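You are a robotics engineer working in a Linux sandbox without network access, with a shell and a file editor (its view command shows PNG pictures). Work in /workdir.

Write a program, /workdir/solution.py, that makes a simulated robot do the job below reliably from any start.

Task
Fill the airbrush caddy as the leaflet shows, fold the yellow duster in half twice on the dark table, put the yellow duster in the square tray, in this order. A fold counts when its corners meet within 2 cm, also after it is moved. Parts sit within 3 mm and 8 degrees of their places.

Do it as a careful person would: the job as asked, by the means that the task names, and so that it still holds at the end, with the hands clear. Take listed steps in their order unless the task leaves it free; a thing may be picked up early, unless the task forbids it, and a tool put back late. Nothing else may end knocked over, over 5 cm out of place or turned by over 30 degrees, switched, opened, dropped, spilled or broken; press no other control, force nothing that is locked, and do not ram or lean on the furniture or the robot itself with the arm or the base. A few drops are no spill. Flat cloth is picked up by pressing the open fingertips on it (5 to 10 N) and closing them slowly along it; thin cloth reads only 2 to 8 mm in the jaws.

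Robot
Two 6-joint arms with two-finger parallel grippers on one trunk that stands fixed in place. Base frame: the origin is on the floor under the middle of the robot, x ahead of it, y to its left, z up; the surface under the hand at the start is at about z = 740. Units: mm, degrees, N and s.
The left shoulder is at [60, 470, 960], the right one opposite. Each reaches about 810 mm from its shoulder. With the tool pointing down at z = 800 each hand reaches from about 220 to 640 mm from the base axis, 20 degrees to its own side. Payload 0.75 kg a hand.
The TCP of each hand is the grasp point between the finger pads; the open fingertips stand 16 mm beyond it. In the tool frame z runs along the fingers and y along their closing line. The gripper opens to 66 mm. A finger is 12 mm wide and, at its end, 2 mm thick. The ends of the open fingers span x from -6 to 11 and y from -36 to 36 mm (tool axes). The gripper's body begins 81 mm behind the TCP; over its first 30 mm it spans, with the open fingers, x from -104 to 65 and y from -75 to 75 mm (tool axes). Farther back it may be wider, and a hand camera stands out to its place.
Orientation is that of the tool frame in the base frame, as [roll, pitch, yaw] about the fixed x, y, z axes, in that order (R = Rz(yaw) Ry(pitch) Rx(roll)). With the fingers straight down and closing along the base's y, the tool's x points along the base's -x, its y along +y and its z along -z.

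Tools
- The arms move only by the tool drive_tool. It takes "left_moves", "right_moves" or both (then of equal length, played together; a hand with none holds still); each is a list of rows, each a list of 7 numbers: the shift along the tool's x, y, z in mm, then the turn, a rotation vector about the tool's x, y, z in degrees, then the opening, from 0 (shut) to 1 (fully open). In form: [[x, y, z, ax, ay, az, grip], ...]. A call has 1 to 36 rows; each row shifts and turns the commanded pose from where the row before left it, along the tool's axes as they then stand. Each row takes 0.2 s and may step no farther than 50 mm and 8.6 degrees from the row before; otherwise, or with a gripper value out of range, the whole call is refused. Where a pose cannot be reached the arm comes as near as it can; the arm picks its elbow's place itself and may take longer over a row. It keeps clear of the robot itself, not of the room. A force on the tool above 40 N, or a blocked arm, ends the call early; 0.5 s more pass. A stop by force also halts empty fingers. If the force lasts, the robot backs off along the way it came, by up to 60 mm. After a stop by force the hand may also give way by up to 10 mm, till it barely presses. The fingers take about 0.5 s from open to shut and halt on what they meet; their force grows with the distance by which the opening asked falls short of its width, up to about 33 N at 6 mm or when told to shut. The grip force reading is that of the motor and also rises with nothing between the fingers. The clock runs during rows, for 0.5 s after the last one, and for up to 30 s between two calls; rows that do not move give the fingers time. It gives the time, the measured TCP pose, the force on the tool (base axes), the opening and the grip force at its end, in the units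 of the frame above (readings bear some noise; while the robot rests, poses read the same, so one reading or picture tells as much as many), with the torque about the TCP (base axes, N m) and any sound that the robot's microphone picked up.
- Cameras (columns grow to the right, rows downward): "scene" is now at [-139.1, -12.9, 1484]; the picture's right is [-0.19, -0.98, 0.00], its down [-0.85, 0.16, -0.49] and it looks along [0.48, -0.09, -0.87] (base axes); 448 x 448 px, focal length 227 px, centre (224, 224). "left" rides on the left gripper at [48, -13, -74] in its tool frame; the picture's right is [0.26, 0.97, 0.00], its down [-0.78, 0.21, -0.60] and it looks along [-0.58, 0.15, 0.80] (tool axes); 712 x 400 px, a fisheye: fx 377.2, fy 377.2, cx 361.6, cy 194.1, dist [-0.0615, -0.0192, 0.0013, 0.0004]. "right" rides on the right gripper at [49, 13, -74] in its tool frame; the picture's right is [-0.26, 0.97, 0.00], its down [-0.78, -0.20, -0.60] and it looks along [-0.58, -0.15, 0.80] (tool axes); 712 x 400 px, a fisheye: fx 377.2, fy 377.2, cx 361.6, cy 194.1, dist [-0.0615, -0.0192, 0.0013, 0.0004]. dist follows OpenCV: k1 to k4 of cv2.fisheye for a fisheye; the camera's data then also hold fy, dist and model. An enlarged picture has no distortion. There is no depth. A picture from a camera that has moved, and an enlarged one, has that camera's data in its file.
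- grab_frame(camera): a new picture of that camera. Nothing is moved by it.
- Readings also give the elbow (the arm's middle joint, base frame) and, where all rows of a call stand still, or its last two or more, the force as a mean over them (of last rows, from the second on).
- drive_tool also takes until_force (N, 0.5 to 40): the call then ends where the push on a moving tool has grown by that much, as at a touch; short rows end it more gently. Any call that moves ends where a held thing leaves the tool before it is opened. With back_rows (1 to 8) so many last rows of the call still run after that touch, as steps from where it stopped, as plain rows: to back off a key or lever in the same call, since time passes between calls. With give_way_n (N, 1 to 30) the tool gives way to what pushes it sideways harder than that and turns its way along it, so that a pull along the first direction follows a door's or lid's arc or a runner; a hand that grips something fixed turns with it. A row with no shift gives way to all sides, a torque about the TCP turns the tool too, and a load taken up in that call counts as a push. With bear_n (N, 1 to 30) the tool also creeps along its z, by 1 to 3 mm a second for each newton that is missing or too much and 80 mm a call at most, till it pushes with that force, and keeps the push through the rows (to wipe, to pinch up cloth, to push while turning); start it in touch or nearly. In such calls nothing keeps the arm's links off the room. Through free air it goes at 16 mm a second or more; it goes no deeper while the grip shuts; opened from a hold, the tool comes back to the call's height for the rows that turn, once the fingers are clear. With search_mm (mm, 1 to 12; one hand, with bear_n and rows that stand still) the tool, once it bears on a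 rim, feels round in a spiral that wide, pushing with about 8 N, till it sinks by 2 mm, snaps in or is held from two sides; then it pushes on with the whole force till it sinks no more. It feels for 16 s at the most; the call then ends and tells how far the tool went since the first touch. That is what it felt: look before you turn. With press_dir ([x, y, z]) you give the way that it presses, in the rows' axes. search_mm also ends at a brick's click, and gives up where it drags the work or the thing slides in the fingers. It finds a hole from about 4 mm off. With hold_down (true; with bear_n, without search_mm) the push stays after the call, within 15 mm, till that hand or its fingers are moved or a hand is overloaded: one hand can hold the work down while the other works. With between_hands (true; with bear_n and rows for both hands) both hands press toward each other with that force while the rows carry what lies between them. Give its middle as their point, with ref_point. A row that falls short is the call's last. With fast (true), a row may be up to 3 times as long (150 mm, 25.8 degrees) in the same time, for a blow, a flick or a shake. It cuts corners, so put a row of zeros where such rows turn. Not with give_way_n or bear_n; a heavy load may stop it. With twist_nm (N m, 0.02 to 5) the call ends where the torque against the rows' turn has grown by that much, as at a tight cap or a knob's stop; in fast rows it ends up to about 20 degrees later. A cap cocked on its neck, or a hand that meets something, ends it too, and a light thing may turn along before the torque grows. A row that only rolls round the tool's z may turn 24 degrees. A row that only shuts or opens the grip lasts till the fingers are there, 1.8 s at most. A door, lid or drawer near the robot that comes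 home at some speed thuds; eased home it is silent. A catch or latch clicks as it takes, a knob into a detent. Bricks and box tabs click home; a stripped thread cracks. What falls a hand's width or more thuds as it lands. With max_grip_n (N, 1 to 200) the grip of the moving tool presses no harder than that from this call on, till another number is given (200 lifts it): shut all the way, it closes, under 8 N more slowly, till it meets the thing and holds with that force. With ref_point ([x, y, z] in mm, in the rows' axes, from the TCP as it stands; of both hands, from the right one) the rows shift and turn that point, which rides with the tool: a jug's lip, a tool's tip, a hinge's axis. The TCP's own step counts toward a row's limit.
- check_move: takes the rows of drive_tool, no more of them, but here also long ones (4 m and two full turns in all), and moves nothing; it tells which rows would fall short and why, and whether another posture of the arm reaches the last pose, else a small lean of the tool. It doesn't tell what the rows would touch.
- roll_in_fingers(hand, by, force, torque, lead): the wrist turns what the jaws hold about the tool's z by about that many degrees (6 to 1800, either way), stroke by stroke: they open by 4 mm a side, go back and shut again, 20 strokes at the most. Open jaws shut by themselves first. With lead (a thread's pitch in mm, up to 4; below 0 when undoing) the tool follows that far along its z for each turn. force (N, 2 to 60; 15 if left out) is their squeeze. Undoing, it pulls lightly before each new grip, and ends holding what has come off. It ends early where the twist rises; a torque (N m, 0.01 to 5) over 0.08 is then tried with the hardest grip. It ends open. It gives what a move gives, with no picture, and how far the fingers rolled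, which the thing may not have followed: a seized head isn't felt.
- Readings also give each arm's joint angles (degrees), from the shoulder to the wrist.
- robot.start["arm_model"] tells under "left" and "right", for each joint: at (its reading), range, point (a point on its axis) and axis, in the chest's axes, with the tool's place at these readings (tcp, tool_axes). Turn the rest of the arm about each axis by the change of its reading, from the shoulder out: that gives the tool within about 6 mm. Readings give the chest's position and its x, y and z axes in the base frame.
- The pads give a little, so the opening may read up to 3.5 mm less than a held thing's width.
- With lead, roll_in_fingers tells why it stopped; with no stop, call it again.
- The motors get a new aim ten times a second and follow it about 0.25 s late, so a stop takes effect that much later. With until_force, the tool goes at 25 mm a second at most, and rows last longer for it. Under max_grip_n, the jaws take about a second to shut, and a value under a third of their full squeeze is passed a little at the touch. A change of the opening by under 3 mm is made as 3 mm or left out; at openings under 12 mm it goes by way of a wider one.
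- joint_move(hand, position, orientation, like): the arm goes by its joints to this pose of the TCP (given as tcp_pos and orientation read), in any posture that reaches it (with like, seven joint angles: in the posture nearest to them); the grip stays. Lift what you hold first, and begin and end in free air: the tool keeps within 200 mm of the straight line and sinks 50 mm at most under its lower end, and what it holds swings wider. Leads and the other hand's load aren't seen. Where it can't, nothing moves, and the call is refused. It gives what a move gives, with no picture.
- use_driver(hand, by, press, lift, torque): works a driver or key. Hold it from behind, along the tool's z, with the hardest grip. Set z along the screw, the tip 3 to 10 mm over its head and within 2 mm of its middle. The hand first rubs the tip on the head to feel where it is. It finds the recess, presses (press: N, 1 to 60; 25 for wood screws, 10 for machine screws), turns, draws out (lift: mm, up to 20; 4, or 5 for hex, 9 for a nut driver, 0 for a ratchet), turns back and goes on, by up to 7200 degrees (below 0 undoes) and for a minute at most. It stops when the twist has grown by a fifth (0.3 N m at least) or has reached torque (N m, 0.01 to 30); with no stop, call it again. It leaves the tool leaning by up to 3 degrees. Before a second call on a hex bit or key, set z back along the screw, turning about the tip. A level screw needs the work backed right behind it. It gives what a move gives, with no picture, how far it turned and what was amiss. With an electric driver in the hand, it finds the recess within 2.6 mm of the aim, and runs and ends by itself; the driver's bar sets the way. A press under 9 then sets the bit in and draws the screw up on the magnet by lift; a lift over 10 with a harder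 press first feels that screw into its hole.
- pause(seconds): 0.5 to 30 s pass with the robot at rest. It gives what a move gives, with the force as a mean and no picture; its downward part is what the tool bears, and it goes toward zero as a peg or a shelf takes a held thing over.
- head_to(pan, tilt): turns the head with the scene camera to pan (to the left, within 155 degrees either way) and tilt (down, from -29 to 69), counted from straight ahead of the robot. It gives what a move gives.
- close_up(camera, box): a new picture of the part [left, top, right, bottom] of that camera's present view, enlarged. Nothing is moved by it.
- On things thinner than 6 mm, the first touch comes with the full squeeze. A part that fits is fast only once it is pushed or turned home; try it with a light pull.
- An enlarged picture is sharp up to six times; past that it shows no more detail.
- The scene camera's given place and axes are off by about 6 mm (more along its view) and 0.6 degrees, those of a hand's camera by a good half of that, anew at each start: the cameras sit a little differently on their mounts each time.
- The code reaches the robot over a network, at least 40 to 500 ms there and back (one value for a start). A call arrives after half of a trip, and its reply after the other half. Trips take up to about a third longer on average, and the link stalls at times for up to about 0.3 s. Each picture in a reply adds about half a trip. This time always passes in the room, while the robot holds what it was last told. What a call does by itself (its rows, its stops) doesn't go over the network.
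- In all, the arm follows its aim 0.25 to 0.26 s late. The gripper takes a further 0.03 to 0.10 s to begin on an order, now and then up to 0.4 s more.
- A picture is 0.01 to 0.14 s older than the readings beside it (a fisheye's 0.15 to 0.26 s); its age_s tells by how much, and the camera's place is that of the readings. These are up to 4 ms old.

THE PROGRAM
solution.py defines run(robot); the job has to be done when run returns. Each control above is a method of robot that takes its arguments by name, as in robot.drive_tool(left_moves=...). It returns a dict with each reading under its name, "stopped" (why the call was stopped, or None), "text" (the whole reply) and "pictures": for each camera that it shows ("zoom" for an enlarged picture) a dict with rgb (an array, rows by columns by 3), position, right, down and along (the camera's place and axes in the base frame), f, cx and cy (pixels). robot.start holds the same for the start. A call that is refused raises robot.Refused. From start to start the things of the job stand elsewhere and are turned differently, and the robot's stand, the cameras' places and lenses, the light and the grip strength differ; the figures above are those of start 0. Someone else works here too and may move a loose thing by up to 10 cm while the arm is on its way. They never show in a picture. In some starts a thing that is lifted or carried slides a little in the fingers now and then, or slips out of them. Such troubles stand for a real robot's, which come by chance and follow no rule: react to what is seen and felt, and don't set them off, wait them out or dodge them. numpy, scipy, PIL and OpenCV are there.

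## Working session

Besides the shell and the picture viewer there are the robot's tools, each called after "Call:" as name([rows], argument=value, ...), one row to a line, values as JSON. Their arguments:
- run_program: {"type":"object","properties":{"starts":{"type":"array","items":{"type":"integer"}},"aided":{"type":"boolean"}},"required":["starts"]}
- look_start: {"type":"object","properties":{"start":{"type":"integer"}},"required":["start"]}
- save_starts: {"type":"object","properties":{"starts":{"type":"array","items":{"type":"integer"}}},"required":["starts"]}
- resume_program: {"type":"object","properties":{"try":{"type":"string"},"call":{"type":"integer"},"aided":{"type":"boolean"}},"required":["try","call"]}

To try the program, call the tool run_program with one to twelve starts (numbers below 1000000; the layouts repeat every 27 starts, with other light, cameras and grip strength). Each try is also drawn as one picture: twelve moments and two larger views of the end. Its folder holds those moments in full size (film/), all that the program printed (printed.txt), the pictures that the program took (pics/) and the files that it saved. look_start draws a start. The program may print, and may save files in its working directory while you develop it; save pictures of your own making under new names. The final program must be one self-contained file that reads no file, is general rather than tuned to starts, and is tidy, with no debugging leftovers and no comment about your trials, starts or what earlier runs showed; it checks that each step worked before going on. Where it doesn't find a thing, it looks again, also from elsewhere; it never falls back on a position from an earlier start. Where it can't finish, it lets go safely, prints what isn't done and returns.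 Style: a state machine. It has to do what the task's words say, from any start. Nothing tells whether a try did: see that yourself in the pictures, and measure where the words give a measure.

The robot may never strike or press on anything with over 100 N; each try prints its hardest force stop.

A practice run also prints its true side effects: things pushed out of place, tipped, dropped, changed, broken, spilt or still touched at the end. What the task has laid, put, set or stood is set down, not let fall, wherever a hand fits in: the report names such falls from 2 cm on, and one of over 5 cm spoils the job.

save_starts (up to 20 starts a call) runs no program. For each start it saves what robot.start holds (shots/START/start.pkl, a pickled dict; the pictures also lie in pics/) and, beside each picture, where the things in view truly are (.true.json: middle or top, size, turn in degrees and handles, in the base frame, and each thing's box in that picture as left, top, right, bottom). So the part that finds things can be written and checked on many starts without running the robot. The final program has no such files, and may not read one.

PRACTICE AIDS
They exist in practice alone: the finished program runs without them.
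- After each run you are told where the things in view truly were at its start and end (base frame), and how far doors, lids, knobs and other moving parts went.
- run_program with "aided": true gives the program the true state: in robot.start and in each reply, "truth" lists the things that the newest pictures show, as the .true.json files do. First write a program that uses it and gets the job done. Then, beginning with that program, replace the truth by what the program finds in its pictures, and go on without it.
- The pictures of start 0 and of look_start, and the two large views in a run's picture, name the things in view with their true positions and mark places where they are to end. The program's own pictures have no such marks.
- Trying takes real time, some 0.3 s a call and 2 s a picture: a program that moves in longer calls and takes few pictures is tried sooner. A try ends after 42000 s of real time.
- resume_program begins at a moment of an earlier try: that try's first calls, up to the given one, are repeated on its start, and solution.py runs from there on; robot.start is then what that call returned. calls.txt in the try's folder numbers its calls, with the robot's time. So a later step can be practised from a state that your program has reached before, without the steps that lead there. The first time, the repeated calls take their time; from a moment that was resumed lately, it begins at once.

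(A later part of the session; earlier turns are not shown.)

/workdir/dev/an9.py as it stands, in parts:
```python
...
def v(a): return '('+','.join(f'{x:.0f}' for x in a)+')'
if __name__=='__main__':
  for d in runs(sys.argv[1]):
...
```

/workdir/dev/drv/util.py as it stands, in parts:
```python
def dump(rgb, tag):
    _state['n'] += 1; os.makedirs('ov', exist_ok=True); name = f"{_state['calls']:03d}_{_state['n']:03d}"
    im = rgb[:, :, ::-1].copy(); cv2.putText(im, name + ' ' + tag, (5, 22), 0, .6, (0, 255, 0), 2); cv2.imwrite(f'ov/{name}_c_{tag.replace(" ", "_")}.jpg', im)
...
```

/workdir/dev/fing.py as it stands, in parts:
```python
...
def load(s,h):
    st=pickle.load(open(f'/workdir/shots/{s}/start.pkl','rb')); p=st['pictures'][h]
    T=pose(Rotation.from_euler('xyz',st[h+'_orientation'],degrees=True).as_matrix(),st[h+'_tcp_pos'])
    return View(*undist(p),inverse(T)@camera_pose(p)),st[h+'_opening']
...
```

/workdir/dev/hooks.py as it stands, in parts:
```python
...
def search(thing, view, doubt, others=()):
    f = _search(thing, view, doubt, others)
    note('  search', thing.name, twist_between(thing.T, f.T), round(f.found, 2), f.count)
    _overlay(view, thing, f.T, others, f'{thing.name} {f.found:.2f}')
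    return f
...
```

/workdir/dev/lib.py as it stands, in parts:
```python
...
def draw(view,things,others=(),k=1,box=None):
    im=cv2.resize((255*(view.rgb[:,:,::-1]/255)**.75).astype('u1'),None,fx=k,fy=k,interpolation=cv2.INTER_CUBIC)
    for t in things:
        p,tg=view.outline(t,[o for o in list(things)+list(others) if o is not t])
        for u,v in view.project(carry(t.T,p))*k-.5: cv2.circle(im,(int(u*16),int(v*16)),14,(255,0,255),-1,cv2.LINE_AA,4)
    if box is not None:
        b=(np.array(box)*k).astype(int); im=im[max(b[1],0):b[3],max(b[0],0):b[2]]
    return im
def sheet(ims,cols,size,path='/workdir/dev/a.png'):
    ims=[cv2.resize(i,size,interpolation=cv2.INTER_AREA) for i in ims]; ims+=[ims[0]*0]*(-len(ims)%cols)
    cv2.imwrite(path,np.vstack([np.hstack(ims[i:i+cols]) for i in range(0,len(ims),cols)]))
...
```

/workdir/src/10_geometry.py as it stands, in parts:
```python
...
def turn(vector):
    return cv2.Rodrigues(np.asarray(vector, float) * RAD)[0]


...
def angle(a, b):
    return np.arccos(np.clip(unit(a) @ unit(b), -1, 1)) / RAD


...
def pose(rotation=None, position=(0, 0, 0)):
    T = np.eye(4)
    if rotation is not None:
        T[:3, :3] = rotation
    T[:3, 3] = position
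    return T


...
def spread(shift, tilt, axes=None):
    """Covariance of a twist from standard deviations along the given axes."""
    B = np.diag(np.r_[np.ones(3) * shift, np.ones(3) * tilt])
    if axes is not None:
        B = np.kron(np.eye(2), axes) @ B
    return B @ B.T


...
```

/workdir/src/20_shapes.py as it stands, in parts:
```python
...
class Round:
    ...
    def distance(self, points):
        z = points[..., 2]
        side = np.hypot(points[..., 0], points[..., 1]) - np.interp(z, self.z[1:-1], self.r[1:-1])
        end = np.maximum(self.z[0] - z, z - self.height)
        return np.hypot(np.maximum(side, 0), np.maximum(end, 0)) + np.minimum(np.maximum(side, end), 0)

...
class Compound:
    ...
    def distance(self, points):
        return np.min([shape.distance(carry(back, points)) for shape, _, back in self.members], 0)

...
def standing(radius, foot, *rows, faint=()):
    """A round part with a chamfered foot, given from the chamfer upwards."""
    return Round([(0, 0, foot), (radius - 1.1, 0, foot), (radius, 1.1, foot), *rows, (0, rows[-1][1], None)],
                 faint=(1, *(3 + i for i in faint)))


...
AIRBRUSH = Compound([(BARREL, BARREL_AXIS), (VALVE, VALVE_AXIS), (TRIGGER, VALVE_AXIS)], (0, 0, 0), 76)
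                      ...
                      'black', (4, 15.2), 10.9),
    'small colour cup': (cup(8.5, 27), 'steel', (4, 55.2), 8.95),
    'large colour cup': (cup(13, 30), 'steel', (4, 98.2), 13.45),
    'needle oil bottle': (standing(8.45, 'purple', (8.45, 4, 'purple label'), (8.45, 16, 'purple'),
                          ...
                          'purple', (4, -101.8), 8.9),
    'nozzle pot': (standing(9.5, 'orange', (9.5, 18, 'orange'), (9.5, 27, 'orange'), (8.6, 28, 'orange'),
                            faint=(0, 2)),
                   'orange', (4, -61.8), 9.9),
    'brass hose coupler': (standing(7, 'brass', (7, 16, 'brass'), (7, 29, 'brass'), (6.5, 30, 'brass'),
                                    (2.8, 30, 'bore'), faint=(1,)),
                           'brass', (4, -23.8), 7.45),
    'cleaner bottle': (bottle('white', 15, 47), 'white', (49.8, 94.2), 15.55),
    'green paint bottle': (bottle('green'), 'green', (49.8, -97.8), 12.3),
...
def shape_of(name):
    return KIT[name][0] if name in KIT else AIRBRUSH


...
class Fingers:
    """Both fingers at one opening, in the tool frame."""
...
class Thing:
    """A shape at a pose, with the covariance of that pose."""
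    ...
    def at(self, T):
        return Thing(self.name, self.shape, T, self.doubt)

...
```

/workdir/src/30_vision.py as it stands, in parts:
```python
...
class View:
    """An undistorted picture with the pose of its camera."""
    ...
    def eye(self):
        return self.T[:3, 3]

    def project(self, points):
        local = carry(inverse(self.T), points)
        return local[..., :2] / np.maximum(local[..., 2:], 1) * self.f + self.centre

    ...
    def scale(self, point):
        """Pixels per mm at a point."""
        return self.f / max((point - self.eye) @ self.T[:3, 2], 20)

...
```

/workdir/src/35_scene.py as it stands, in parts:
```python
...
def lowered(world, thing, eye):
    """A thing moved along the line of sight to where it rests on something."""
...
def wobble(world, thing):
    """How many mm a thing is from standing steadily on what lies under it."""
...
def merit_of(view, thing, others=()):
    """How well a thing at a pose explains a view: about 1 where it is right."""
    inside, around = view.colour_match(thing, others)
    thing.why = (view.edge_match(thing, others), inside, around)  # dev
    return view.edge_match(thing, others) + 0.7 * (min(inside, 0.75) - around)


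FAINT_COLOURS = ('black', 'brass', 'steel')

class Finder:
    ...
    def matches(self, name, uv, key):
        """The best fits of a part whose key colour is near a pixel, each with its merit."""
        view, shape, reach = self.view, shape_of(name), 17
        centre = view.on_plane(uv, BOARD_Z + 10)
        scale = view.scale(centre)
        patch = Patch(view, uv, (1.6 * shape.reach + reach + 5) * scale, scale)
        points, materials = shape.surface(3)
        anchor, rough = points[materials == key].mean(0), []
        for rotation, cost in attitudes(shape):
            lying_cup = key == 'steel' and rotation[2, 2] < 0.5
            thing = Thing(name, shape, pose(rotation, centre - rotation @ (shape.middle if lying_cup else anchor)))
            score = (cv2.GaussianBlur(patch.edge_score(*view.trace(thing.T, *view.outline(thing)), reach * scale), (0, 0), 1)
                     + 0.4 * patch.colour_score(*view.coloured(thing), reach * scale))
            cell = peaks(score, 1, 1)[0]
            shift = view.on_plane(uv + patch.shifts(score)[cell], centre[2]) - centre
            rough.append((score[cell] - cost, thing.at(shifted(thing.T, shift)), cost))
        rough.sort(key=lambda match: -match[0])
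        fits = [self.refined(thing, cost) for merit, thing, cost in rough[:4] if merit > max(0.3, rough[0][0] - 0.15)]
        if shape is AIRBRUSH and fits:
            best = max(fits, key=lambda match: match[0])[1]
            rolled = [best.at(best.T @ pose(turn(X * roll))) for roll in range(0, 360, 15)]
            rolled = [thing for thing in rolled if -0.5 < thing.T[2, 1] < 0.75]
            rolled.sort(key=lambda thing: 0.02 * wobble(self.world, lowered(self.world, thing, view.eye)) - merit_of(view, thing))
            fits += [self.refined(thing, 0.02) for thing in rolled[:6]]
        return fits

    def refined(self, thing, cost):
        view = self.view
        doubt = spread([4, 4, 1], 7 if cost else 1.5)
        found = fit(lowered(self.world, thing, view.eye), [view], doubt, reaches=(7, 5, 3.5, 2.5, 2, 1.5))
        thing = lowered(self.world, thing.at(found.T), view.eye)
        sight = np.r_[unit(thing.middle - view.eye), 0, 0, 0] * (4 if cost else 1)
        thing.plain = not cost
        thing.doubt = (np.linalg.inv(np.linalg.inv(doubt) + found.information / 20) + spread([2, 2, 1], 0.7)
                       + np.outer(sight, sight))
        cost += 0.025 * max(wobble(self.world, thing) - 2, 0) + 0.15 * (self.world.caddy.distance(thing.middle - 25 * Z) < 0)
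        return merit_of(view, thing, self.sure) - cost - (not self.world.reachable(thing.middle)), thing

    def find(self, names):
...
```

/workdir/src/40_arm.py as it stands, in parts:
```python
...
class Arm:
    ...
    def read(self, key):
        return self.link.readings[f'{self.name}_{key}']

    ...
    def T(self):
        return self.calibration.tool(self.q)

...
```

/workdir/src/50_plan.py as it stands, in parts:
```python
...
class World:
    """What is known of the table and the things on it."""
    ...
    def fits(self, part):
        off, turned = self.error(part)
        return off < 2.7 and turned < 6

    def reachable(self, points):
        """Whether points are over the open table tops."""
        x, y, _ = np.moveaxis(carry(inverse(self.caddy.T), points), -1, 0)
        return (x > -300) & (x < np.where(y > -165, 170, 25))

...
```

View /workdir/dev/a.png

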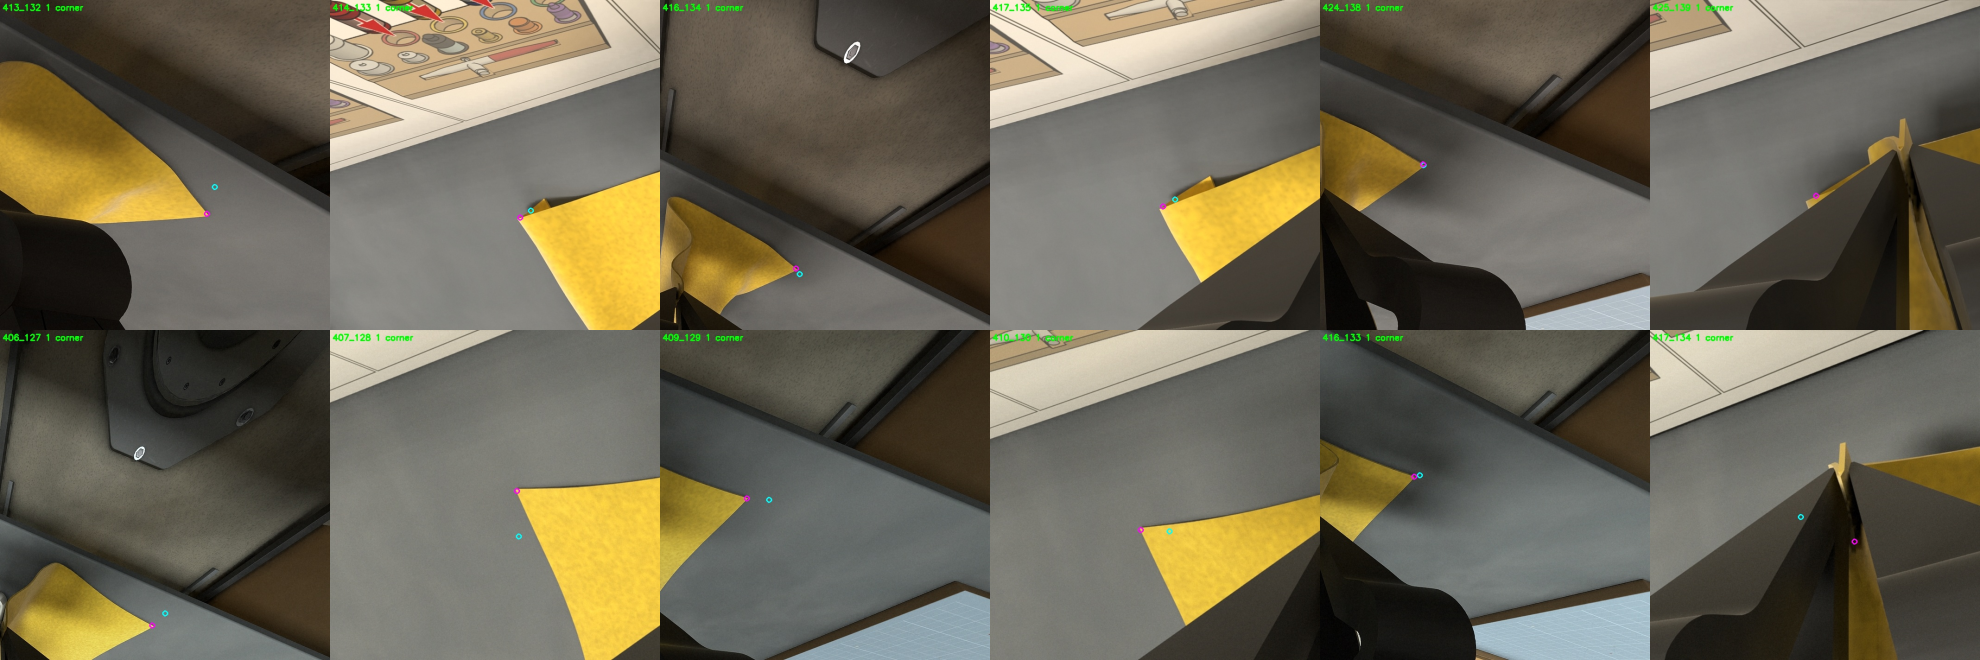

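```bash
cd /workdir/dev; cat lib.py | head -40; python - <<'E'
import json,glob,os
seen={}
for d in sorted(glob.glob('/workdir/shots/*'),key=lambda s:int(s.split('/')[-1]) if s.split('/')[-1].isdigit() else 1e9):
    n=d.split('/')[-1]
    if not n.isdigit() or int(n)%27 in seen: continue
    th={}
    for f in glob.glob(d+'/**/*.true.json',recursive=True):
        t=json.load(open(f)); t=t['things'] if isinstance(t,dict) else t
        for x in t: th[x['name']]=x
    seen[int(n)%27]=[(k[:12],round(x.get('tilt',0))) for k,x in th.items() if abs(x.get('tilt',0) or 0)>8 and 'leaf' not in k]
for k in sorted(seen): print(k,seen[k],end=' | ')
E
```

```text
import glob,os,sys,pickle,json
os.environ.setdefault('OPENBLAS_NUM_THREADS','1')
exec(compile(''.join(open(f).read() for f in sorted(glob.glob('/workdir/src/*.py'))),'/workdir/dev/_all.py','exec'))
np.set_printoptions(linewidth=200,suppress=True,precision=2)
def draw(view,things,others=(),k=1,box=None):
    im=cv2.resize((255*(view.rgb[:,:,::-1]/255)**.75).astype('u1'),None,fx=k,fy=k,interpolation=cv2.INTER_CUBIC)
    for t in things:
        p,tg=view.outline(t,[o for o in list(things)+list(others) if o is not t])
        for u,v in view.project(carry(t.T,p))*k-.5: cv2.circle(im,(int(u*16),int(v*16)),14,(255,0,255),-1,cv2.LINE_AA,4)
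    if box is not None:
        b=(np.array(box)*k).astype(int); im=im[max(b[1],0):b[3],max(b[0],0):b[2]]
    return im
def sheet(ims,cols,size,path='/workdir/dev/a.png'):
    ims=[cv2.resize(i,size,interpolation=cv2.INTER_AREA) for i in ims]; ims+=[ims[0]*0]*(-len(ims)%cols)
    cv2.imwrite(path,np.vstack([np.hstack(ims[i:i+cols]) for i in range(0,len(ims),cols)]))
def truth(s):
    th={}
    for c in ['scene','left','right']:
        for t in json.load(open(f'/workdir/shots/{s%27}/pics/000_{c}.true.json'))['things']: th[t['name']]=t
    return th
0 [('large colour', 90)] | 1 [('brass hose c', 87)] | 2 [('cleaner bott', 90), ('nozzle pot', 85)] | 3 [('large colour', 23)] | 4 [] | 5 [('yellow paint', 90)] | 6 [('airbrush', 37), ('red paint bo', 90), ('moisture tra', 90)] | 7 [('yellow paint', 90), ('needle oil b', 90)] | 8 [('airbrush', 25), ('large colour', 25)] | 9 [] | 10 [] | 11 [('small colour', 90)] | 12 [] | 13 [] | 14 [('nozzle pot', 90)] | 15 [('large colour', 90)] | 16 [] | 17 [('airbrush', 21), ('small colour', 90), ('brass hose c', 90)] | 18 [] | 19 [('green paint ', 90)] | 20 [('airbrush', 15), ('nozzle pot', 89)] | 21 [('airbrush', 21), ('green paint ', 90)] | 22 [('cleaner bott', 90), ('moisture tra', 88), ('nozzle pot', 90)] | 23 [('green paint ', 90), ('large colour', 86)] | 24 [] | 25 [('airbrush', 180), ('green paint ', 90)] | 26 [('green paint ', 90)] | 
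```

```bash
cd /workdir; cat src/30_vision.py | sed -n 1,215p
```

```text
# ------------------------------------------------------------------ vision

def camera_pose(picture):
    axes = np.array([picture['right'], picture['down'], picture['along']]).T
    return pose(Rotation.from_matrix(axes).as_matrix(), picture['position'])


def tones(rgb):
    """Lightness and two colour differences, all on a log scale."""
    r, g, b = cv2.split(np.log(rgb.astype(np.float32) + 20))
    return cv2.merge([(r + g + b) / 3, r - g, g - b])


# Tones of the materials against those of the board: their means and their spreads.
TONES = {
    'board': ((-0.03, 0, 0), (0.13, 0.025, 0.03)),
    'table': ((-0.4, 0.07, 0.06), (0.12, 0.022, 0.025)),
    'duster': ((-0.12, 0.24, 0.9), (0.08, 0.03, 0.06)),
    'wood': ((-0.22, 0.3, 0.43), (0.13, 0.03, 0.045)),
    'red': ((-0.7, 0.88, 0.22), (0.3, 0.17, 0.17)),
    'orange': ((-0.6, 0.6, 0.78), (0.25, 0.08, 0.3)),
    'yellow': ((-0.42, 0.25, 1.12), (0.24, 0.06, 0.3)),
    'brass': ((-0.72, 0.25, 0.72), (0.26, 0.08, 0.2)),
    'green': ((-0.7, -0.42, 0.52), (0.28, 0.14, 0.17)),
    'blue': ((-0.6, -0.18, -0.37), (0.28, 0.13, 0.13)),
    'purple': ((-0.55, 0.39, -0.42), (0.26, 0.08, 0.16)),
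    'teal': ((-0.22, -0.03, 0.12), (0.2, 0.07, 0.12)),
    'white': ((0.05, 0.1, 0.12), (0.24, 0.04, 0.07)),
    'steel': ((-0.12, 0.12, 0.14), (0.18, 0.035, 0.05)),
    'black': ((-1.0, 0.12, 0.16), (0.22, 0.08, 0.17)),
    'bore': ((-1.5, 0.45, 0.6), (0.35, 0.15, 0.3)),
}
BACKDROPS = ('board', 'table', 'duster', 'wood')


def density(image, material):
    mean, deviation = np.float32(TONES[material])
    return (1 + (((image - mean) / deviation) ** 2).sum(-1) / 10) ** -6.5 / deviation.prod()


class Colours(dict):
    """For each material, how likely each pixel of a picture shows it."""

    def __init__(self, image):
        super().__init__()
        self.image, self.backdrop = image, sum(density(image, name) for name in BACKDROPS) + 8

    @property
    def yellowness(self):
        """1 on yellow cloth in any light, 0 on wood and on grey."""
        return np.clip((self.image[..., 2] - 0.35) / 0.4, 0, 1) * (abs(self.image[..., 1] - 0.22) < 0.17)

    def __missing__(self, material):
        if material in ('chrome', 'mirror'):
            self[material] = 30 / (self.backdrop + 22)
        elif material.endswith(' label'):
            self[material] = np.maximum(self[material.split()[0]], self['white'])
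        else:
            own = density(self.image, material)
            self[material] = own / (self.backdrop + own * (material not in BACKDROPS))
        return self[material]


def sample(image, uv):
    grid = (uv.reshape(-1, uv.shape[-2] if uv.ndim > 1 else 1, 2) - 0.5).astype(np.float32)
    values = cv2.remap(image, grid, None, cv2.INTER_LINEAR, borderMode=cv2.BORDER_REPLICATE)
    return values.reshape(uv.shape[:-1] + image.shape[2:])


class View:
    """An undistorted picture with the pose of its camera."""
    DIRECTIONS = 8
    EDGE_WEIGHTS = np.float32([1, 1.3, 1.3])

    def __init__(self, rgb, f, centre, T, hand=None):
        self.rgb, self.f, self.centre, self.T, self.hand = rgb, f, np.array(centre, float), T, hand
        self.size = np.array(rgb.shape[1::-1])
        self.sharp = tones(cv2.GaussianBlur(rgb.astype(np.float32), (0, 0), 0.8)) * self.EDGE_WEIGHTS
        self.balance = np.zeros(3, np.float32)

    @property
    def eye(self):
        return self.T[:3, 3]

    def project(self, points):
        local = carry(inverse(self.T), points)
        return local[..., :2] / np.maximum(local[..., 2:], 1) * self.f + self.centre

    def ray(self, uv):
        flat = (np.asarray(uv) - self.centre) / self.f
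        return np.concatenate([flat, np.ones(flat.shape[:-1] + (1,))], -1) @ self.T[:3, :3].T

    def on_plane(self, uv, height):
        ray = self.ray(uv)
        return self.eye + ray * (height - self.eye[2]) / np.minimum(ray[..., 2:], -1e-6)

    def scale(self, point):
        """Pixels per mm at a point."""
        return self.f / max((point - self.eye) @ self.T[:3, 2], 20)

    def covers(self, uv, margin=3):
        return ((uv > margin) & (uv < self.size - margin)).all(-1)

    def from_above(self, low, high, height, step):
        """The picture laid flat: rows run along x, columns along y."""
        x, y = np.meshgrid(np.arange(low[0], high[0], step), np.arange(low[1], high[1], step), indexing='ij')
        uv = self.project(np.dstack([x, y, np.full(x.shape, height)]))
        return sample(self.rgb, uv), self.covers(uv)

    def visible(self, points, things):
        """Which points are in the picture and not behind one of the things."""
        clear = self.covers(self.project(points))
        ray, far = unit(self.eye - points), norm(self.eye - points)
        for thing in list(things) + ([self.hand] if self.hand else []):
            slack = 0.5 if thing is self.hand else -0.12
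            nearest = ((thing.middle - points) * ray).sum(1)
            miss = norm(points + ray * nearest[:, None] - thing.middle)
            half = np.sqrt(np.maximum(thing.shape.reach ** 2 - miss ** 2, 0))
            first, last = np.maximum(nearest - half, 0.7), np.minimum(nearest + half, far - 8)
            check = np.flatnonzero(clear & (last > first) & (half > 0))
            if len(check):
                steps = first[check, None] + (last - first)[check, None] * np.linspace(0, 1, 40) ** 1.5
                way = points[check, None] + steps[..., None] * ray[check, None]
                clear[check] = thing.distance(way).min(1) > slack
        return clear

    def outline(self, thing, others=(), step=None):
        """Visible edge points of a thing and their tangents, in its own frame."""
        step = step or max(1.5, 4 / self.scale(thing.middle))
        points, tangents = thing.shape.edges(carry(inverse(thing.T), self.eye), step)
        seen = self.visible(carry(thing.T, points), [thing, *others])
        return points[seen], tangents[seen]

    def coloured(self, thing, others=(), step=3.5):
        """Where a thing's visible surface falls in the picture, and its materials there."""
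        points, materials = thing.shape.surface(step, carry(inverse(thing.T), self.eye))
        # An upright mirror shows what it stands on, which tells nothing.
        telling = (materials != 'mirror') | (thing.T[2, 2] < 0.5)
        points, materials = carry(thing.T, points[telling]), materials[telling]
        seen = self.visible(points, [thing, *others])
        return self.project(points[seen]), materials[seen]

    def colour_match(self, thing, others=()):
        """The share of a thing's surface that has the right colour, and how far its surroundings have that too."""
        uv, materials = self.coloured(thing, others, 2)
        edge, normals = self.trace(thing.T, *self.outline(thing, others))
        if not len(uv) or not len(edge):
            return 0.0, 1.0
        halo = np.concatenate([edge + normals * side * 3 * self.scale(thing.middle) for side in (1, -1)])
        body = self.project(carry(thing.T, thing.shape.surface(2)[0]))
        halo = halo[cKDTree(body).query(halo)[0] > 2.2 * self.scale(thing.middle)]
        inside, around = (Colours(sample(self.sharp, points) / self.EDGE_WEIGHTS - self.balance)
                          for points in (uv, np.vstack([halo, uv[:1]])))
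        shares = {material: materials == material for material in set(materials)}
        return (sum(inside[material][own].sum() for material, own in shares.items()) / len(uv),
                sum(around[material].mean() * own.mean() for material, own in shares.items()))

    def edge_match(self, thing, others=()):
        """How well the picture's edges lie on a thing's outline and run along it."""
        uv, normals = self.trace(thing.T, *self.outline(thing, others))
        if not len(uv):
            return 0.0
        step = max(1, self.scale(thing.middle) / 3)
        across, along = (norm(sample(self.sharp, uv + way) - sample(self.sharp, uv - way)) / 2
                         for way in (normals * step, normals[:, ::-1] * (step, -step)))
        slope = np.maximum(across - 1.3 * along - 0.003, 0)
        return float(np.mean(slope / (slope + 0.012)))

    def trace(self, T, points, tangents):
        """Where edge points fall in the picture, and their normals there."""
        uv = self.project(carry(T, points))
        along = unit(self.project(carry(T, points + 0.05 * tangents)) - uv)
        return uv, along[:, ::-1] * (1, -1)

    def nearest_edges(self, uv, normals, reach):
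        """Offset and strength of the best edge across each point."""
        offsets = np.arange(-reach - 1, reach + 1.1, 0.5)
        across = uv[:, None] + offsets[None, :, None] * normals[:, None]
        sideways = normals[:, None, ::-1] * (1.5, -1.5)
        profile = sum(sample(self.sharp, across + k * sideways) for k in (-1, 0, 1)) / 3
        slope, offsets = norm(profile[:, 2:] - profile[:, :-2]), offsets[1:-1]
        middle = slope[:, 1:-1]
        peak = (middle >= slope[:, :-2]) & (middle >= slope[:, 2:])
        merit = peak * np.sqrt(middle) * np.exp(-0.5 * (offsets[1:-1] / reach) ** 2)
        best, rows = merit.argmax(1) + 1, np.arange(len(uv))
        before, at, after = (slope[rows, best + k] for k in (-1, 0, 1))
        between = np.clip((before - after) / np.minimum(before - 2 * at + after, -1e-9), -1, 1)
        return offsets[best] + 0.25 * between, at * (merit.max(1) > 0)


class Patch:
    """A window of a view at about one pixel per mm, for sliding templates over it."""

    def __init__(self, view, uv, half, scale):
        self.view, self.shrink = view, max(1.0, scale / 1.5)
        cells = int(half / self.shrink) + 2
        self.corner = np.asarray(uv, float) - cells * self.shrink
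        grid = np.dstack(np.meshgrid(*[np.arange(2 * cells + 1)] * 2)) * self.shrink + self.corner
        rgb = view.rgb if self.shrink < 1.3 else cv2.GaussianBlur(view.rgb, (0, 0), 0.4 * self.shrink)
        rgb = cv2.morphologyEx(sample(rgb, grid), cv2.MORPH_OPEN, np.ones((3, 3), np.uint8), anchor=(1, 1))
        smooth = tones(cv2.GaussianBlur(rgb.astype(np.float32), (0, 0), 0.7))
        self.colours, self.width = Colours(smooth - view.balance), len(grid)
        gx, gy = (cv2.Sobel(smooth * View.EDGE_WEIGHTS, cv2.CV_32F, *order) / 8 for order in ((1, 0), (0, 1)))
        turns = np.arange(View.DIRECTIONS) * np.pi / View.DIRECTIONS
        slopes = np.array([norm(gx * np.float32(np.cos(a)) + gy * np.float32(np.sin(a))) for a in turns])
        slopes = np.maximum(slopes - 1.3 * np.roll(slopes, View.DIRECTIONS // 2, 0) - 0.003, 0)
        self.edges = slopes / (slopes + 0.012) * view.covers(grid, 0)

    def slide(self, maps, uv, reach):
        """Mean of each map at its point, for every shift within reach."""
        cells = int(reach / self.shrink)
        total = np.zeros((2 * cells + 1,) * 2, np.float32)
        last = self.width - 2 * cells - 1
```

```bash
cd /workdir/dev; cat > flip1.py <<'E'
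from lib import *
def load(f):
    d=pickle.load(open(f,'rb')); hand=d['hand'] and Thing('fingers',Fingers(d['hand'][0]),d['hand'][1])
    v=View(d['rgb'],d['f'],d['centre'],d['T'],hand); v.balance=d['balance']; w=World(d['caddy']); w.parts={n:Thing(n,shape_of(n),T) for n,T in d['parts'].items()}
    return d,v,w
if __name__=='__main__':
  ims=[];L=[]
  for f in sorted(glob.glob('/workdir/runs/0[012]*/ov/*.pkl')):
    d=pickle.load(open(f,'rb'))
    if len(d['names'])==1 and d['hand'] and d['names'][0] in d['parts'] and d['names'][0] in ('small colour cup','large colour cup','nozzle pot','brass hose coupler','cleaner bottle'):
        n=d['names'][0]
        if abs(d['parts'][n][2,2])>.5: continue
        L.append((n,f))
  L.sort(); print(len(L)); pickle.dump(L,open('flip.pkl','wb'))
  for n,f in L[:24]:
    d,v,w=load(f); p=w.parts[n]; c=v.project(p.middle); h=int(v.scale(p.middle)*(p.shape.reach+14))
    im=cv2.getRectSubPix(v.rgb[:,:,::-1].copy(),(2*h,2*h),tuple(map(float,c))); im=cv2.resize(im,(330,330)); cv2.putText(im,f.split('/')[3][1:].replace('start','')+' '+f.split('/')[-1][:3],(3,14),0,.5,(0,255,0),1); ims.append(im)
  sheet(ims,6,(330,330))
E
python flip1.py
```

```text
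23
```

View /workdir/dev/a.png

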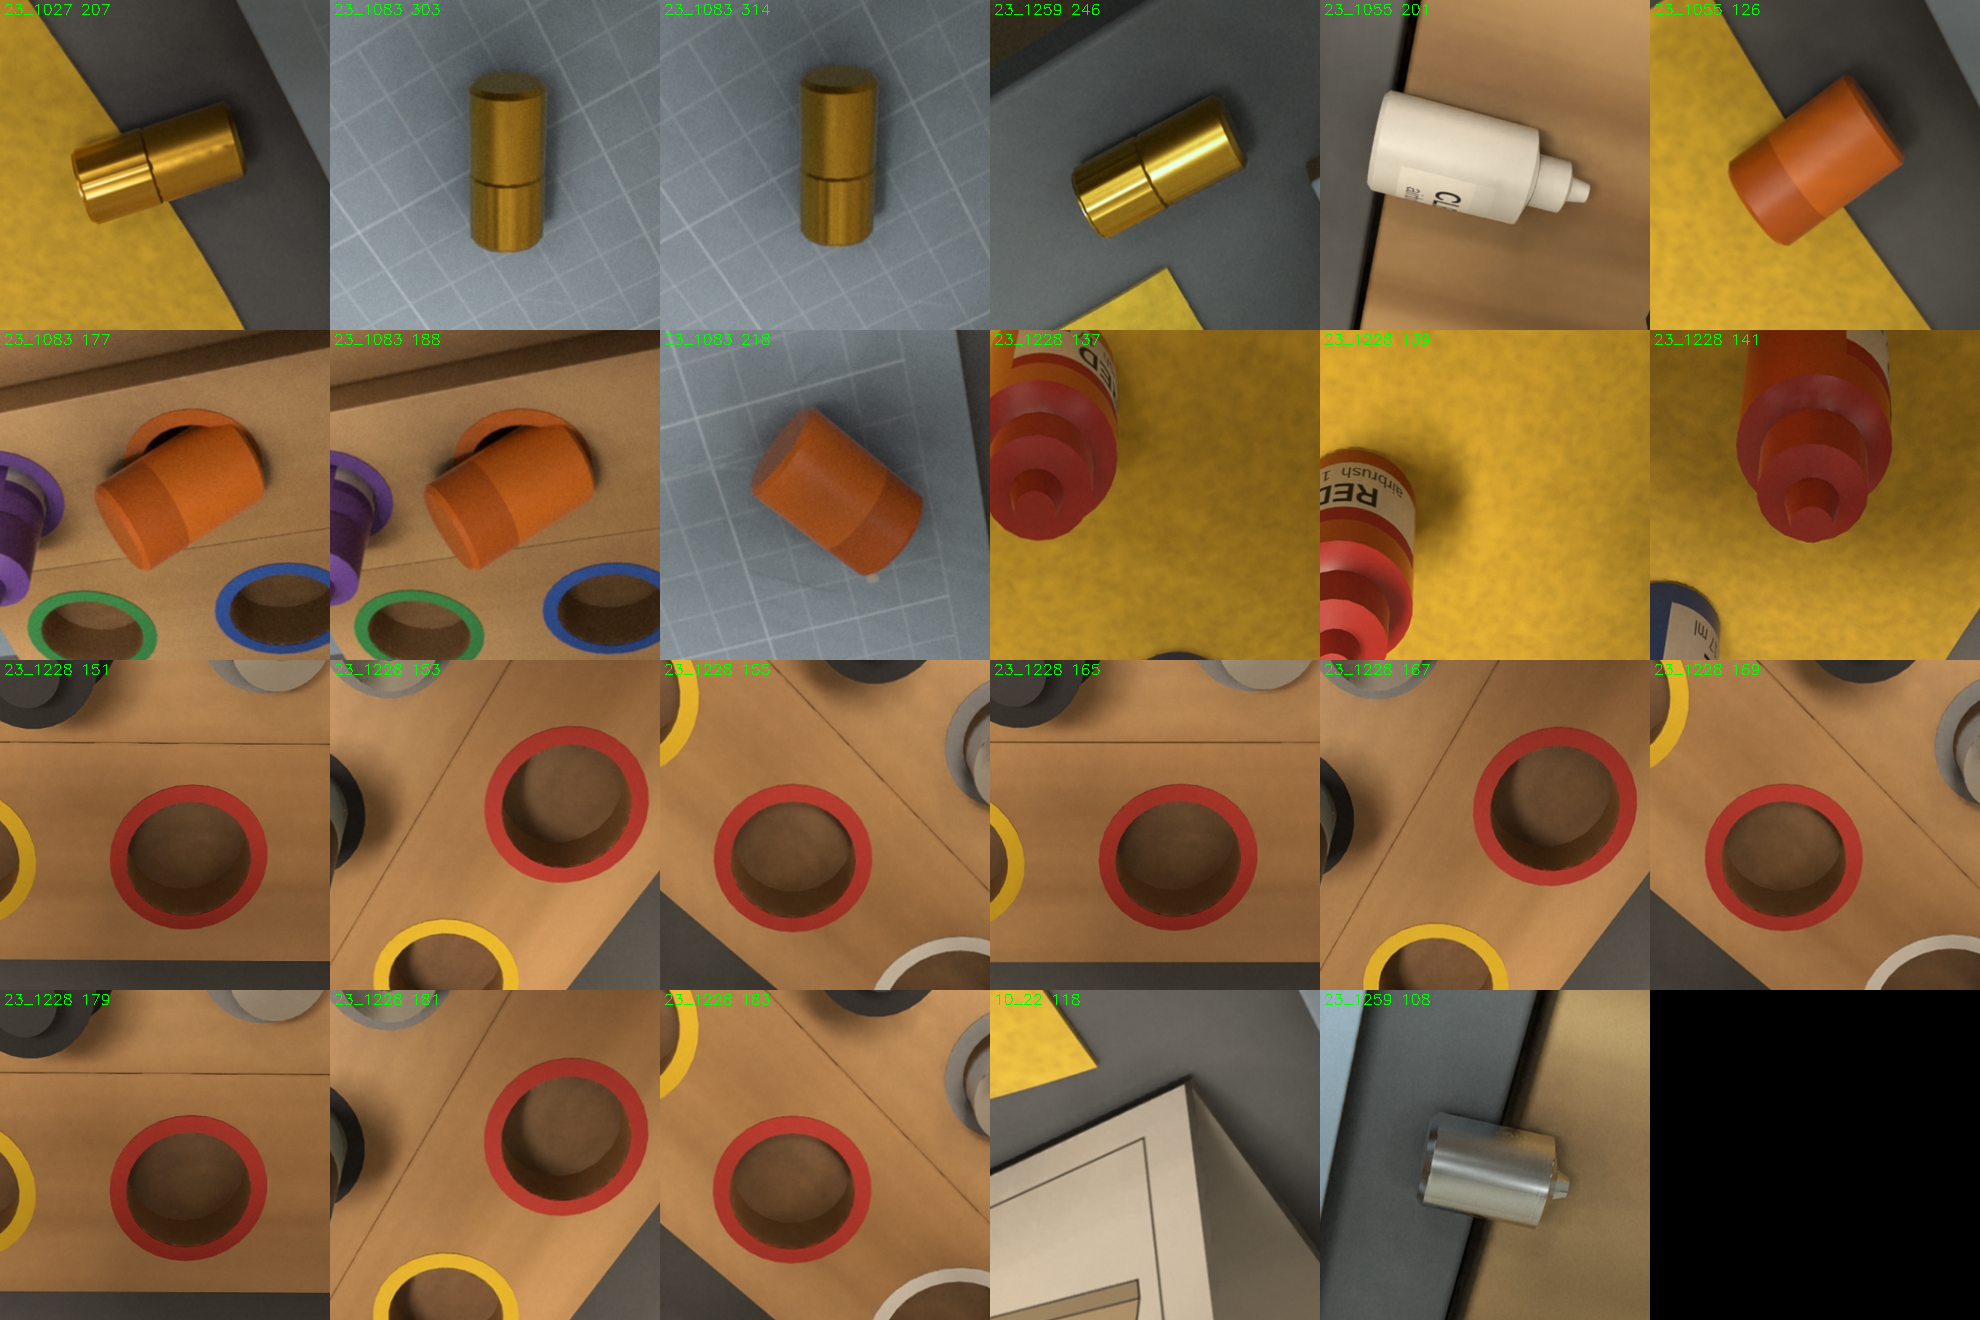

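```bash
cd /workdir/dev; grep -E "found cleaner|PLAN cleaner|RESULT cleaner|in hand|TROUBLE" ../runs/023_start1055/notes.txt | grep -A3 -E "cleaner" | cut -c1-170 | head -12; echo; grep -E "found large|PLAN large|RESULT large|TROUBLE" ../runs/023_start999/notes.txt | cut -c1-170 | head; sed -n 222,340p ../src/30_vision.py | grep -E "^def |^class |\"\"\"" 
```

```text
[9 6s]   found cleaner bottle [563.55 447.99 756.55] [-0.04  1.    0.05] 1.13 [0.69 0.92 0.01] rival 0.58
[32 98s] in hand [ 0.98 -0.43 -1.22 -2.58 -0.12 -0.12] 0.81 12.0
[34 101s] in hand [-0.11 -0.25  0.39 -0.35 -0.72 -0.1 ] 0.69 12.0
[53 130s] in hand [-0.78  0.08  0.09 -0.12 -0.07 -0.03] 0.95 19.5
--
[201 401s]   found cleaner bottle [564.99 428.39 755.02] [-0. -1. -0.] 0.87 [0.47 0.86 0.07] rival 0.75
[201 401s] PLAN cleaner bottle left True 9.45 30.0 [ 0.02  0.5  -0.86] [657.04 331.19 759.  ] [ 16.44  48.68  76.17 -31.33  65.82 125.85] [-5.13 62.15 56.65 65.84 71.03 6
[209 425s] in hand [-0.05 -0.37 -0.17  0.18  0.1   0.31] 0.57 28.5
[211 427s] in hand [-0.05 -0.   -0.03 -0.01 -0.08 -0.02] 0.59 28.5
[218 436s] in hand [-0.41  1.04 -1.54 -0.68 -2.09 -1.26] 0.56 28.5
--
[235 490s] TROUBLE fill the cleaner bottle is not seen in the fingers

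[9 6s]   found large colour cup [359.12 323.08 758.18] [ 0.39 -0.02  0.92] 0.78 [0.39 0.76 0.05] rival 0.6
[25 82s] TROUBLE fill the move was stopped: stopped in row 3 (left hand): the force on the tool passed its limit at 40 N (the readings are from after the stop); the comma
[35 92s]   found large colour cup [361.6  323.83 758.67] [ 0.49 -0.05  0.87] 0.91 [0.49 0.89 0.03] rival 0.62
[98 228s]   found large colour cup [370.09 323.82 755.39] [ 0.02 -0.04  1.  ] 0.65 [0.36 0.47 0.07] rival 0.63
[98 228s] PLAN large colour cup left True 0.52 26.0 [-0.02  0.04 -1.  ] [557.64 242.35 759.  ] [ 25.32  22.85 119.4    1.38  40.73 -11.16] [23.65 51.24 59.38  3.52 70.54 
[100 231s] TROUBLE fill the large colour cup is not where it was expected
[109 238s]   found large colour cup [359.15 322.99 758.16] [ 0.39 -0.01  0.92] 0.81 [0.42 0.81 0.05] rival 0.61
[113 258s]   found large colour cup [367.06 323.19 758.23] [-0.26  0.32  0.91] 0.62 [0.39 0.51 0.03] rival 0.55
[113 258s] PLAN large colour cup left True 1.28 26.0 [ 0.1  -0.1  -0.99] [557.64 242.35 759.  ] [ 22.9   17.94 128.57  10.42  27.14 -35.45] [ 28.6   61.74  40.34  -8.79  
[115 262s] TROUBLE fill the large colour cup is not where it was expected
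        """The shift in the picture that each cell of a score stands for."""
def peaks(score, apart, count):
    """Rows and columns of the highest local maxima."""
def picture_jacobian(view, T, points):
    """How the pixels of a thing's points move with a twist of its pose: N x 2 x 6."""
def follow_shift(view, T, points, shift, doubt):
    """The likeliest pose that moves these points by a shift in the picture."""
class Fit:
    """A fitted pose, what the pictures told about it, and the share of its edges that were found."""
def fit(thing, views, doubt, others=(), start=None, reaches=(5, 3.5, 2.5, 2, 1.5)):
    """Move a thing onto the edges in the views. Its own pose, with covariance `doubt`, is the prior."""
def surprise(A, B, doubt):
    """Squared distance of two poses in standard deviations."""
def align(thing, view, doubt, reach, others, trials):
    """Slide a thing's outline over the picture by up to `reach` mm from each trial pose, and fit the best matches."""
def search(thing, view, doubt, others=()):
    """Align a thing, trying as many distances and rolls as its covariance calls for."""
```

```bash
cd /workdir; sed -n 258,340p src/30_vision.py
```

```text
class Fit:
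    """A fitted pose, what the pictures told about it, and the share of its edges that were found."""

    def __init__(self, T, information, found, count):
        self.T, self.information, self.found, self.count = T, information, found, count


def fit(thing, views, doubt, others=(), start=None, reaches=(5, 3.5, 2.5, 2, 1.5)):
    """Move a thing onto the edges in the views. Its own pose, with covariance `doubt`, is the prior."""
    T = thing.T if start is None else start
    prior = np.linalg.inv(doubt + 1e-6 * np.eye(6))
    outlines = []
    for step, reach in enumerate(reaches):
        if step in (0, len(reaches) - 2):
            outlines = [(view, *view.outline(thing.at(T), others)) for view in views]
            outlines = [entry for entry in outlines if len(entry[1])]
        if not outlines:
            return Fit(T, np.zeros((6, 6)), 0.0, 0)
        rows = []
        for view, points, tangents in outlines:
            uv, normals = view.trace(T, points, tangents)
            rows.append(((normals[:, :, None] * picture_jacobian(view, T, points)).sum(1),
                         *view.nearest_edges(uv, normals, reach)))
        J, offsets, strength = joined(rows)
        trust = strength ** 2 / (strength ** 2 + 0.03 ** 2)
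        astray, change = twist_between(T, thing.T), np.zeros(6)
        for _ in range(4):
            weights = trust / (1 + ((offsets - J @ change) / (0.3 * reach)) ** 2) / (0.5 * reach) ** 2
            information, pull = J.T @ (J * weights[:, None]), J.T @ (weights * offsets)
            change = np.linalg.solve(information + prior, pull + prior @ astray)
        T = twisted(T, change)
    found = np.mean((abs(offsets - J @ change) < 1) * np.clip(strength / 0.03, 0, 1))
    return Fit(T, information, float(found), len(offsets))


def surprise(A, B, doubt):
    """Squared distance of two poses in standard deviations."""
    twist = twist_between(A, B)
    return twist @ np.linalg.solve(doubt + 1e-6 * np.eye(6), twist)


def align(thing, view, doubt, reach, others, trials):
    """Slide a thing's outline over the picture by up to `reach` mm from each trial pose, and fit the best matches."""
    scale, worth = view.scale(thing.middle), 0.012
    points, tangents = view.outline(thing, others)
    traces = [view.trace(T, points, tangents) for T in trials]
    every = np.concatenate([uv for uv, _ in traces])
    low, high = every.min(0), every.max(0)
    patch = Patch(view, (low + high) / 2, (high - low).max() / 2 + reach * scale + 4, scale)
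    J = picture_jacobian(view, thing.T, points).mean(0)
    firmness, matches = np.linalg.inv(J @ doubt @ J.T + np.eye(2)), []
    for T, (uv, normals) in zip(trials, traces):
        score = cv2.GaussianBlur(patch.edge_score(uv, normals, reach * scale), (0, 0), 0.7)
        shifts = patch.shifts(score)
        score -= worth / 3 * ((shifts @ firmness) * shifts).sum(-1)
        matches += [(score[cell], T, shifts[cell]) for cell in peaks(score, 2, 2)]
    starts = [thing.T] + [follow_shift(view, T, points, shift, doubt)
                          for _, T, shift in sorted(matches, key=lambda match: -match[0])[:3]]
    reaches = [pixels for pixels in (20, 14, 10) if pixels < 1.6 * scale] + [7, 5, 3.5, 2.5, 2, 1.5]
    fits = [fit(thing, [view], doubt, others, start, reaches) for start in starts]
    return max(fits, key=lambda found: found.found - worth / 2 * surprise(thing.T, found.T, doubt))


def search(thing, view, doubt, others=()):
    """Align a thing, trying as many distances and rolls as its covariance calls for."""
    sight = unit(thing.middle - view.eye)
    points = carry(thing.T, view.outline(thing, others)[0])
    if len(points) < 12:
        return Fit(thing.T, np.zeros((6, 6)), 0.0, 0)
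    centre = points.mean(0)
    size = norm(np.cross(points - centre, sight)).mean()
    M = lever(centre - thing.T[:3, 3])
    local = M @ doubt @ M.T
    steps = []
    for direction, grain in ((np.r_[sight, 0, 0, 0], norm(centre - view.eye) / size), (np.r_[0, 0, 0, sight], 1 / size / RAD)):
        grain *= max(0.8, 2.5 / view.scale(centre))
        count = min(int(2.5 * np.sqrt(direction @ local @ direction) / grain + 0.5), 7)
        steps.append([direction * grain * k for k in range(-count, count + 1)])
    pivot = pose(position=centre)
    trials = [twisted(pivot, a + b) @ inverse(pivot) @ thing.T for a in steps[0] for b in steps[1]]
    across = np.eye(3) - np.outer(sight, sight)
    reach = 2 + 3 * np.sqrt(np.linalg.eigvalsh(across @ local[:3, :3] @ across)[-1])
    return align(thing, view, doubt, reach, others, trials)
```

```bash
cd /workdir; python - <<'E'
import re
p='src/20_shapes.py'; s=open(p).read()
s=s.replace("""(standing(9.5, 'orange', (9.5, 18, 'orange'), (9.5, 27, 'orange'), (8.6, 28, 'orange'),
                            faint=(0, 2)),""","""(standing(9.5, 'orange', (9.5, 18, 'orange'), (9.5, 27, 'orange'), (8.6, 28, 'orange')),""")
s=s.replace("(7, 16, 'brass')","(7, 17.7, 'brass')")
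open(p,'w').write(s)
p='src/35_scene.py'; s=open(p).read()
s=s.replace("""        cost += 0.025 * max(wobble(self.world, thing) - 2, 0) + 0.15 * (self.world.caddy.distance(thing.middle - 25 * Z) < 0)
        return merit_of(view, thing, self.sure) - cost - (not self.world.reachable(thing.middle)), thing
""","""        return merit_of(view, thing, self.sure) - cost - oddness(self.world, thing), thing
""")
s=s.replace("""FAINT_COLOURS = (""","""def oddness(world, thing):
    \"\"\"What it takes from a match's merit that the thing is not at rest, is on the caddy or is out of the work area.\"\"\"
    return (0.025 * max(wobble(world, thing) - 2, 0) + 0.15 * (world.caddy.distance(thing.middle - 25 * Z) < 0)
            + (not world.reachable(thing.middle)))


def end_for_end(thing):
    \"\"\"A round part turned over, with its wide body where it was.\"\"\"
    shape = thing.shape
    return thing.at(thing.T @ pose(turn(X * 180), Z * shape.z[shape.r > shape.radius - 1].max()))


FAINT_COLOURS = (""")
s=s.replace("""        fits = [self.refined(thing, cost) for merit, thing, cost in rough[:4] if merit > max(0.3, rough[0][0] - 0.15)]
""","""        fits = [self.refined(thing, cost) for merit, thing, cost in rough[:4] if merit > max(0.3, rough[0][0] - 0.15)]
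        if shape is not AIRBRUSH:
            fits += [self.refined(end_for_end(thing), 0.08) for _, thing in fits[:2] if thing.T[2, 2] < 0.5]
""")
open(p,'w').write(s)
E
cd dev; cat > flip2.py <<'E'
from flip1 import *
import time
def closer(world, view, thing, shift, tilt):
    others = world.others(thing.name)
    thing = lowered(world, thing, view.eye)
    found = search(thing, view, spread([shift, shift, 1.5], tilt), others)
    thing = thing.at(found.T)
    return merit_of(view, thing, others) - oddness(world, lowered(world, thing, view.eye)), thing
def guesses(view, world, part):
    shape=part.shape
    rots=[np.eye(3)]+[turn(Z*h)@turn(Y*t) for t,step in ((24,60),(90,30)) for h in range(0,360,step)]
    g=[part]+[part.at(pose(R,part.middle-R@shape.middle)) for R in rots]
    return sorted((closer(world,view,t,4,9) for t in g),key=lambda m:-m[0])
L=[(n,f) for n,f in pickle.load(open('flip.pkl','rb')) if '1228' not in f and '010_' not in f]
for f in sorted(glob.glob('/workdir/runs/023_start999/ov/*.pkl')):
    d=pickle.load(open(f,'rb'))
    if d['names']==['large colour cup'] and d['hand'] and d['names'][0] in d['parts']: L.append((d['names'][0],f))
ims=[]
for n,f in L:
    d,v,w=load(f); t0=time.time(); G=guesses(v,w,w.parts[n]); m,b=G[0]
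    fl=closer(w,v,end_for_end(b),1.5,2); b2=closer(w,v,b,1.5,2)
    print(f.split('/')[3],f[-11:-8],n[:9],round(m,2),round(b2[0],2),b.T[:3,2],'flip',round(fl[0],2),'other',[round(m,2) for m,t in G if angle(t.T[:3,2],b.T[:3,2])>20][:2],round(time.time()-t0,1))
    if fl[0]>b2[0]: b=fl[1]
    c=v.project(b.middle); h=int(v.scale(b.middle)*(b.shape.reach+14)); ims.append(draw(v,[b],box=[c[0]-h,c[1]-h,c[0]+h,c[1]+h]))
sheet(ims,7,(280,280))
E
python flip2.py
```

```text
023_start1027 207 brass hos 1.05 1.05 [0.17 0.99 0.03] flip 1.04 other [np.float64(0.99), np.float64(0.97)] 1.5
023_start1083 303 brass hos 1.3 1.3 [ 0.87 -0.49  0.01] flip 1.2 other [np.float64(1.25), np.float64(1.19)] 1.6
023_start1083 314 brass hos 1.29 1.29 [ 0.87 -0.49  0.01] flip 1.19 other [np.float64(1.22), np.float64(1.21)] 1.6
023_start1259 246 brass hos 1.09 1.08 [-0.08 -0.99  0.13] flip 1.06 other [np.float64(1.06), np.float64(1.05)] 1.5
023_start1055 201 cleaner b 1.32 1.26 [ 0.01  1.   -0.01] flip 0.97 other [np.float64(0.95), np.float64(0.68)] 4.1
023_start1055 126 nozzle po 1.29 1.29 [ 0.1  -0.99  0.08] flip 1.23 other [np.float64(1.22), np.float64(1.14)] 2.1
023_start1083 177 nozzle po 0.92 0.87 [ 0.58 -0.79 -0.17] flip 0.85 other [np.float64(0.9), np.float64(0.83)] 2.5
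023_start1083 188 nozzle po 0.86 0.86 [ 0.66 -0.73 -0.17] flip 0.84 other [np.float64(0.83), np.float64(0.81)] 2.3
023_start1083 218 nozzle po 1.27 1.27 [ 0.81  0.58 -0.03] flip 1.24 other [np.float64(1.25), np.float64(1.24)] 2.2
023_start1259 108 small col 1.01 1.01 [-0.02  1.   -0.01] flip 0.85 other [np.float64(0.95), np.float64(0.82)] 1.5
023_start999 098 large col 0.84 0.84 [ 0.52 -0.05  0.85] flip 0.64 other [np.float64(0.84), np.float64(0.75)] 2.1
023_start999 111 large col 0.83 0.83 [-0.1  -0.99  0.01] flip 0.75 other [np.float64(0.75), np.float64(0.72)] 2.1
023_start999 113 large col 1.04 1.04 [-0.1  -0.99  0.01] flip 0.82 other [np.float64(0.76), np.float64(0.69)] 2.1
023_start999 126 large col 0.84 0.83 [-0.1  -0.99  0.01] flip 0.77 other [np.float64(0.83), np.float64(0.75)] 2.0
```

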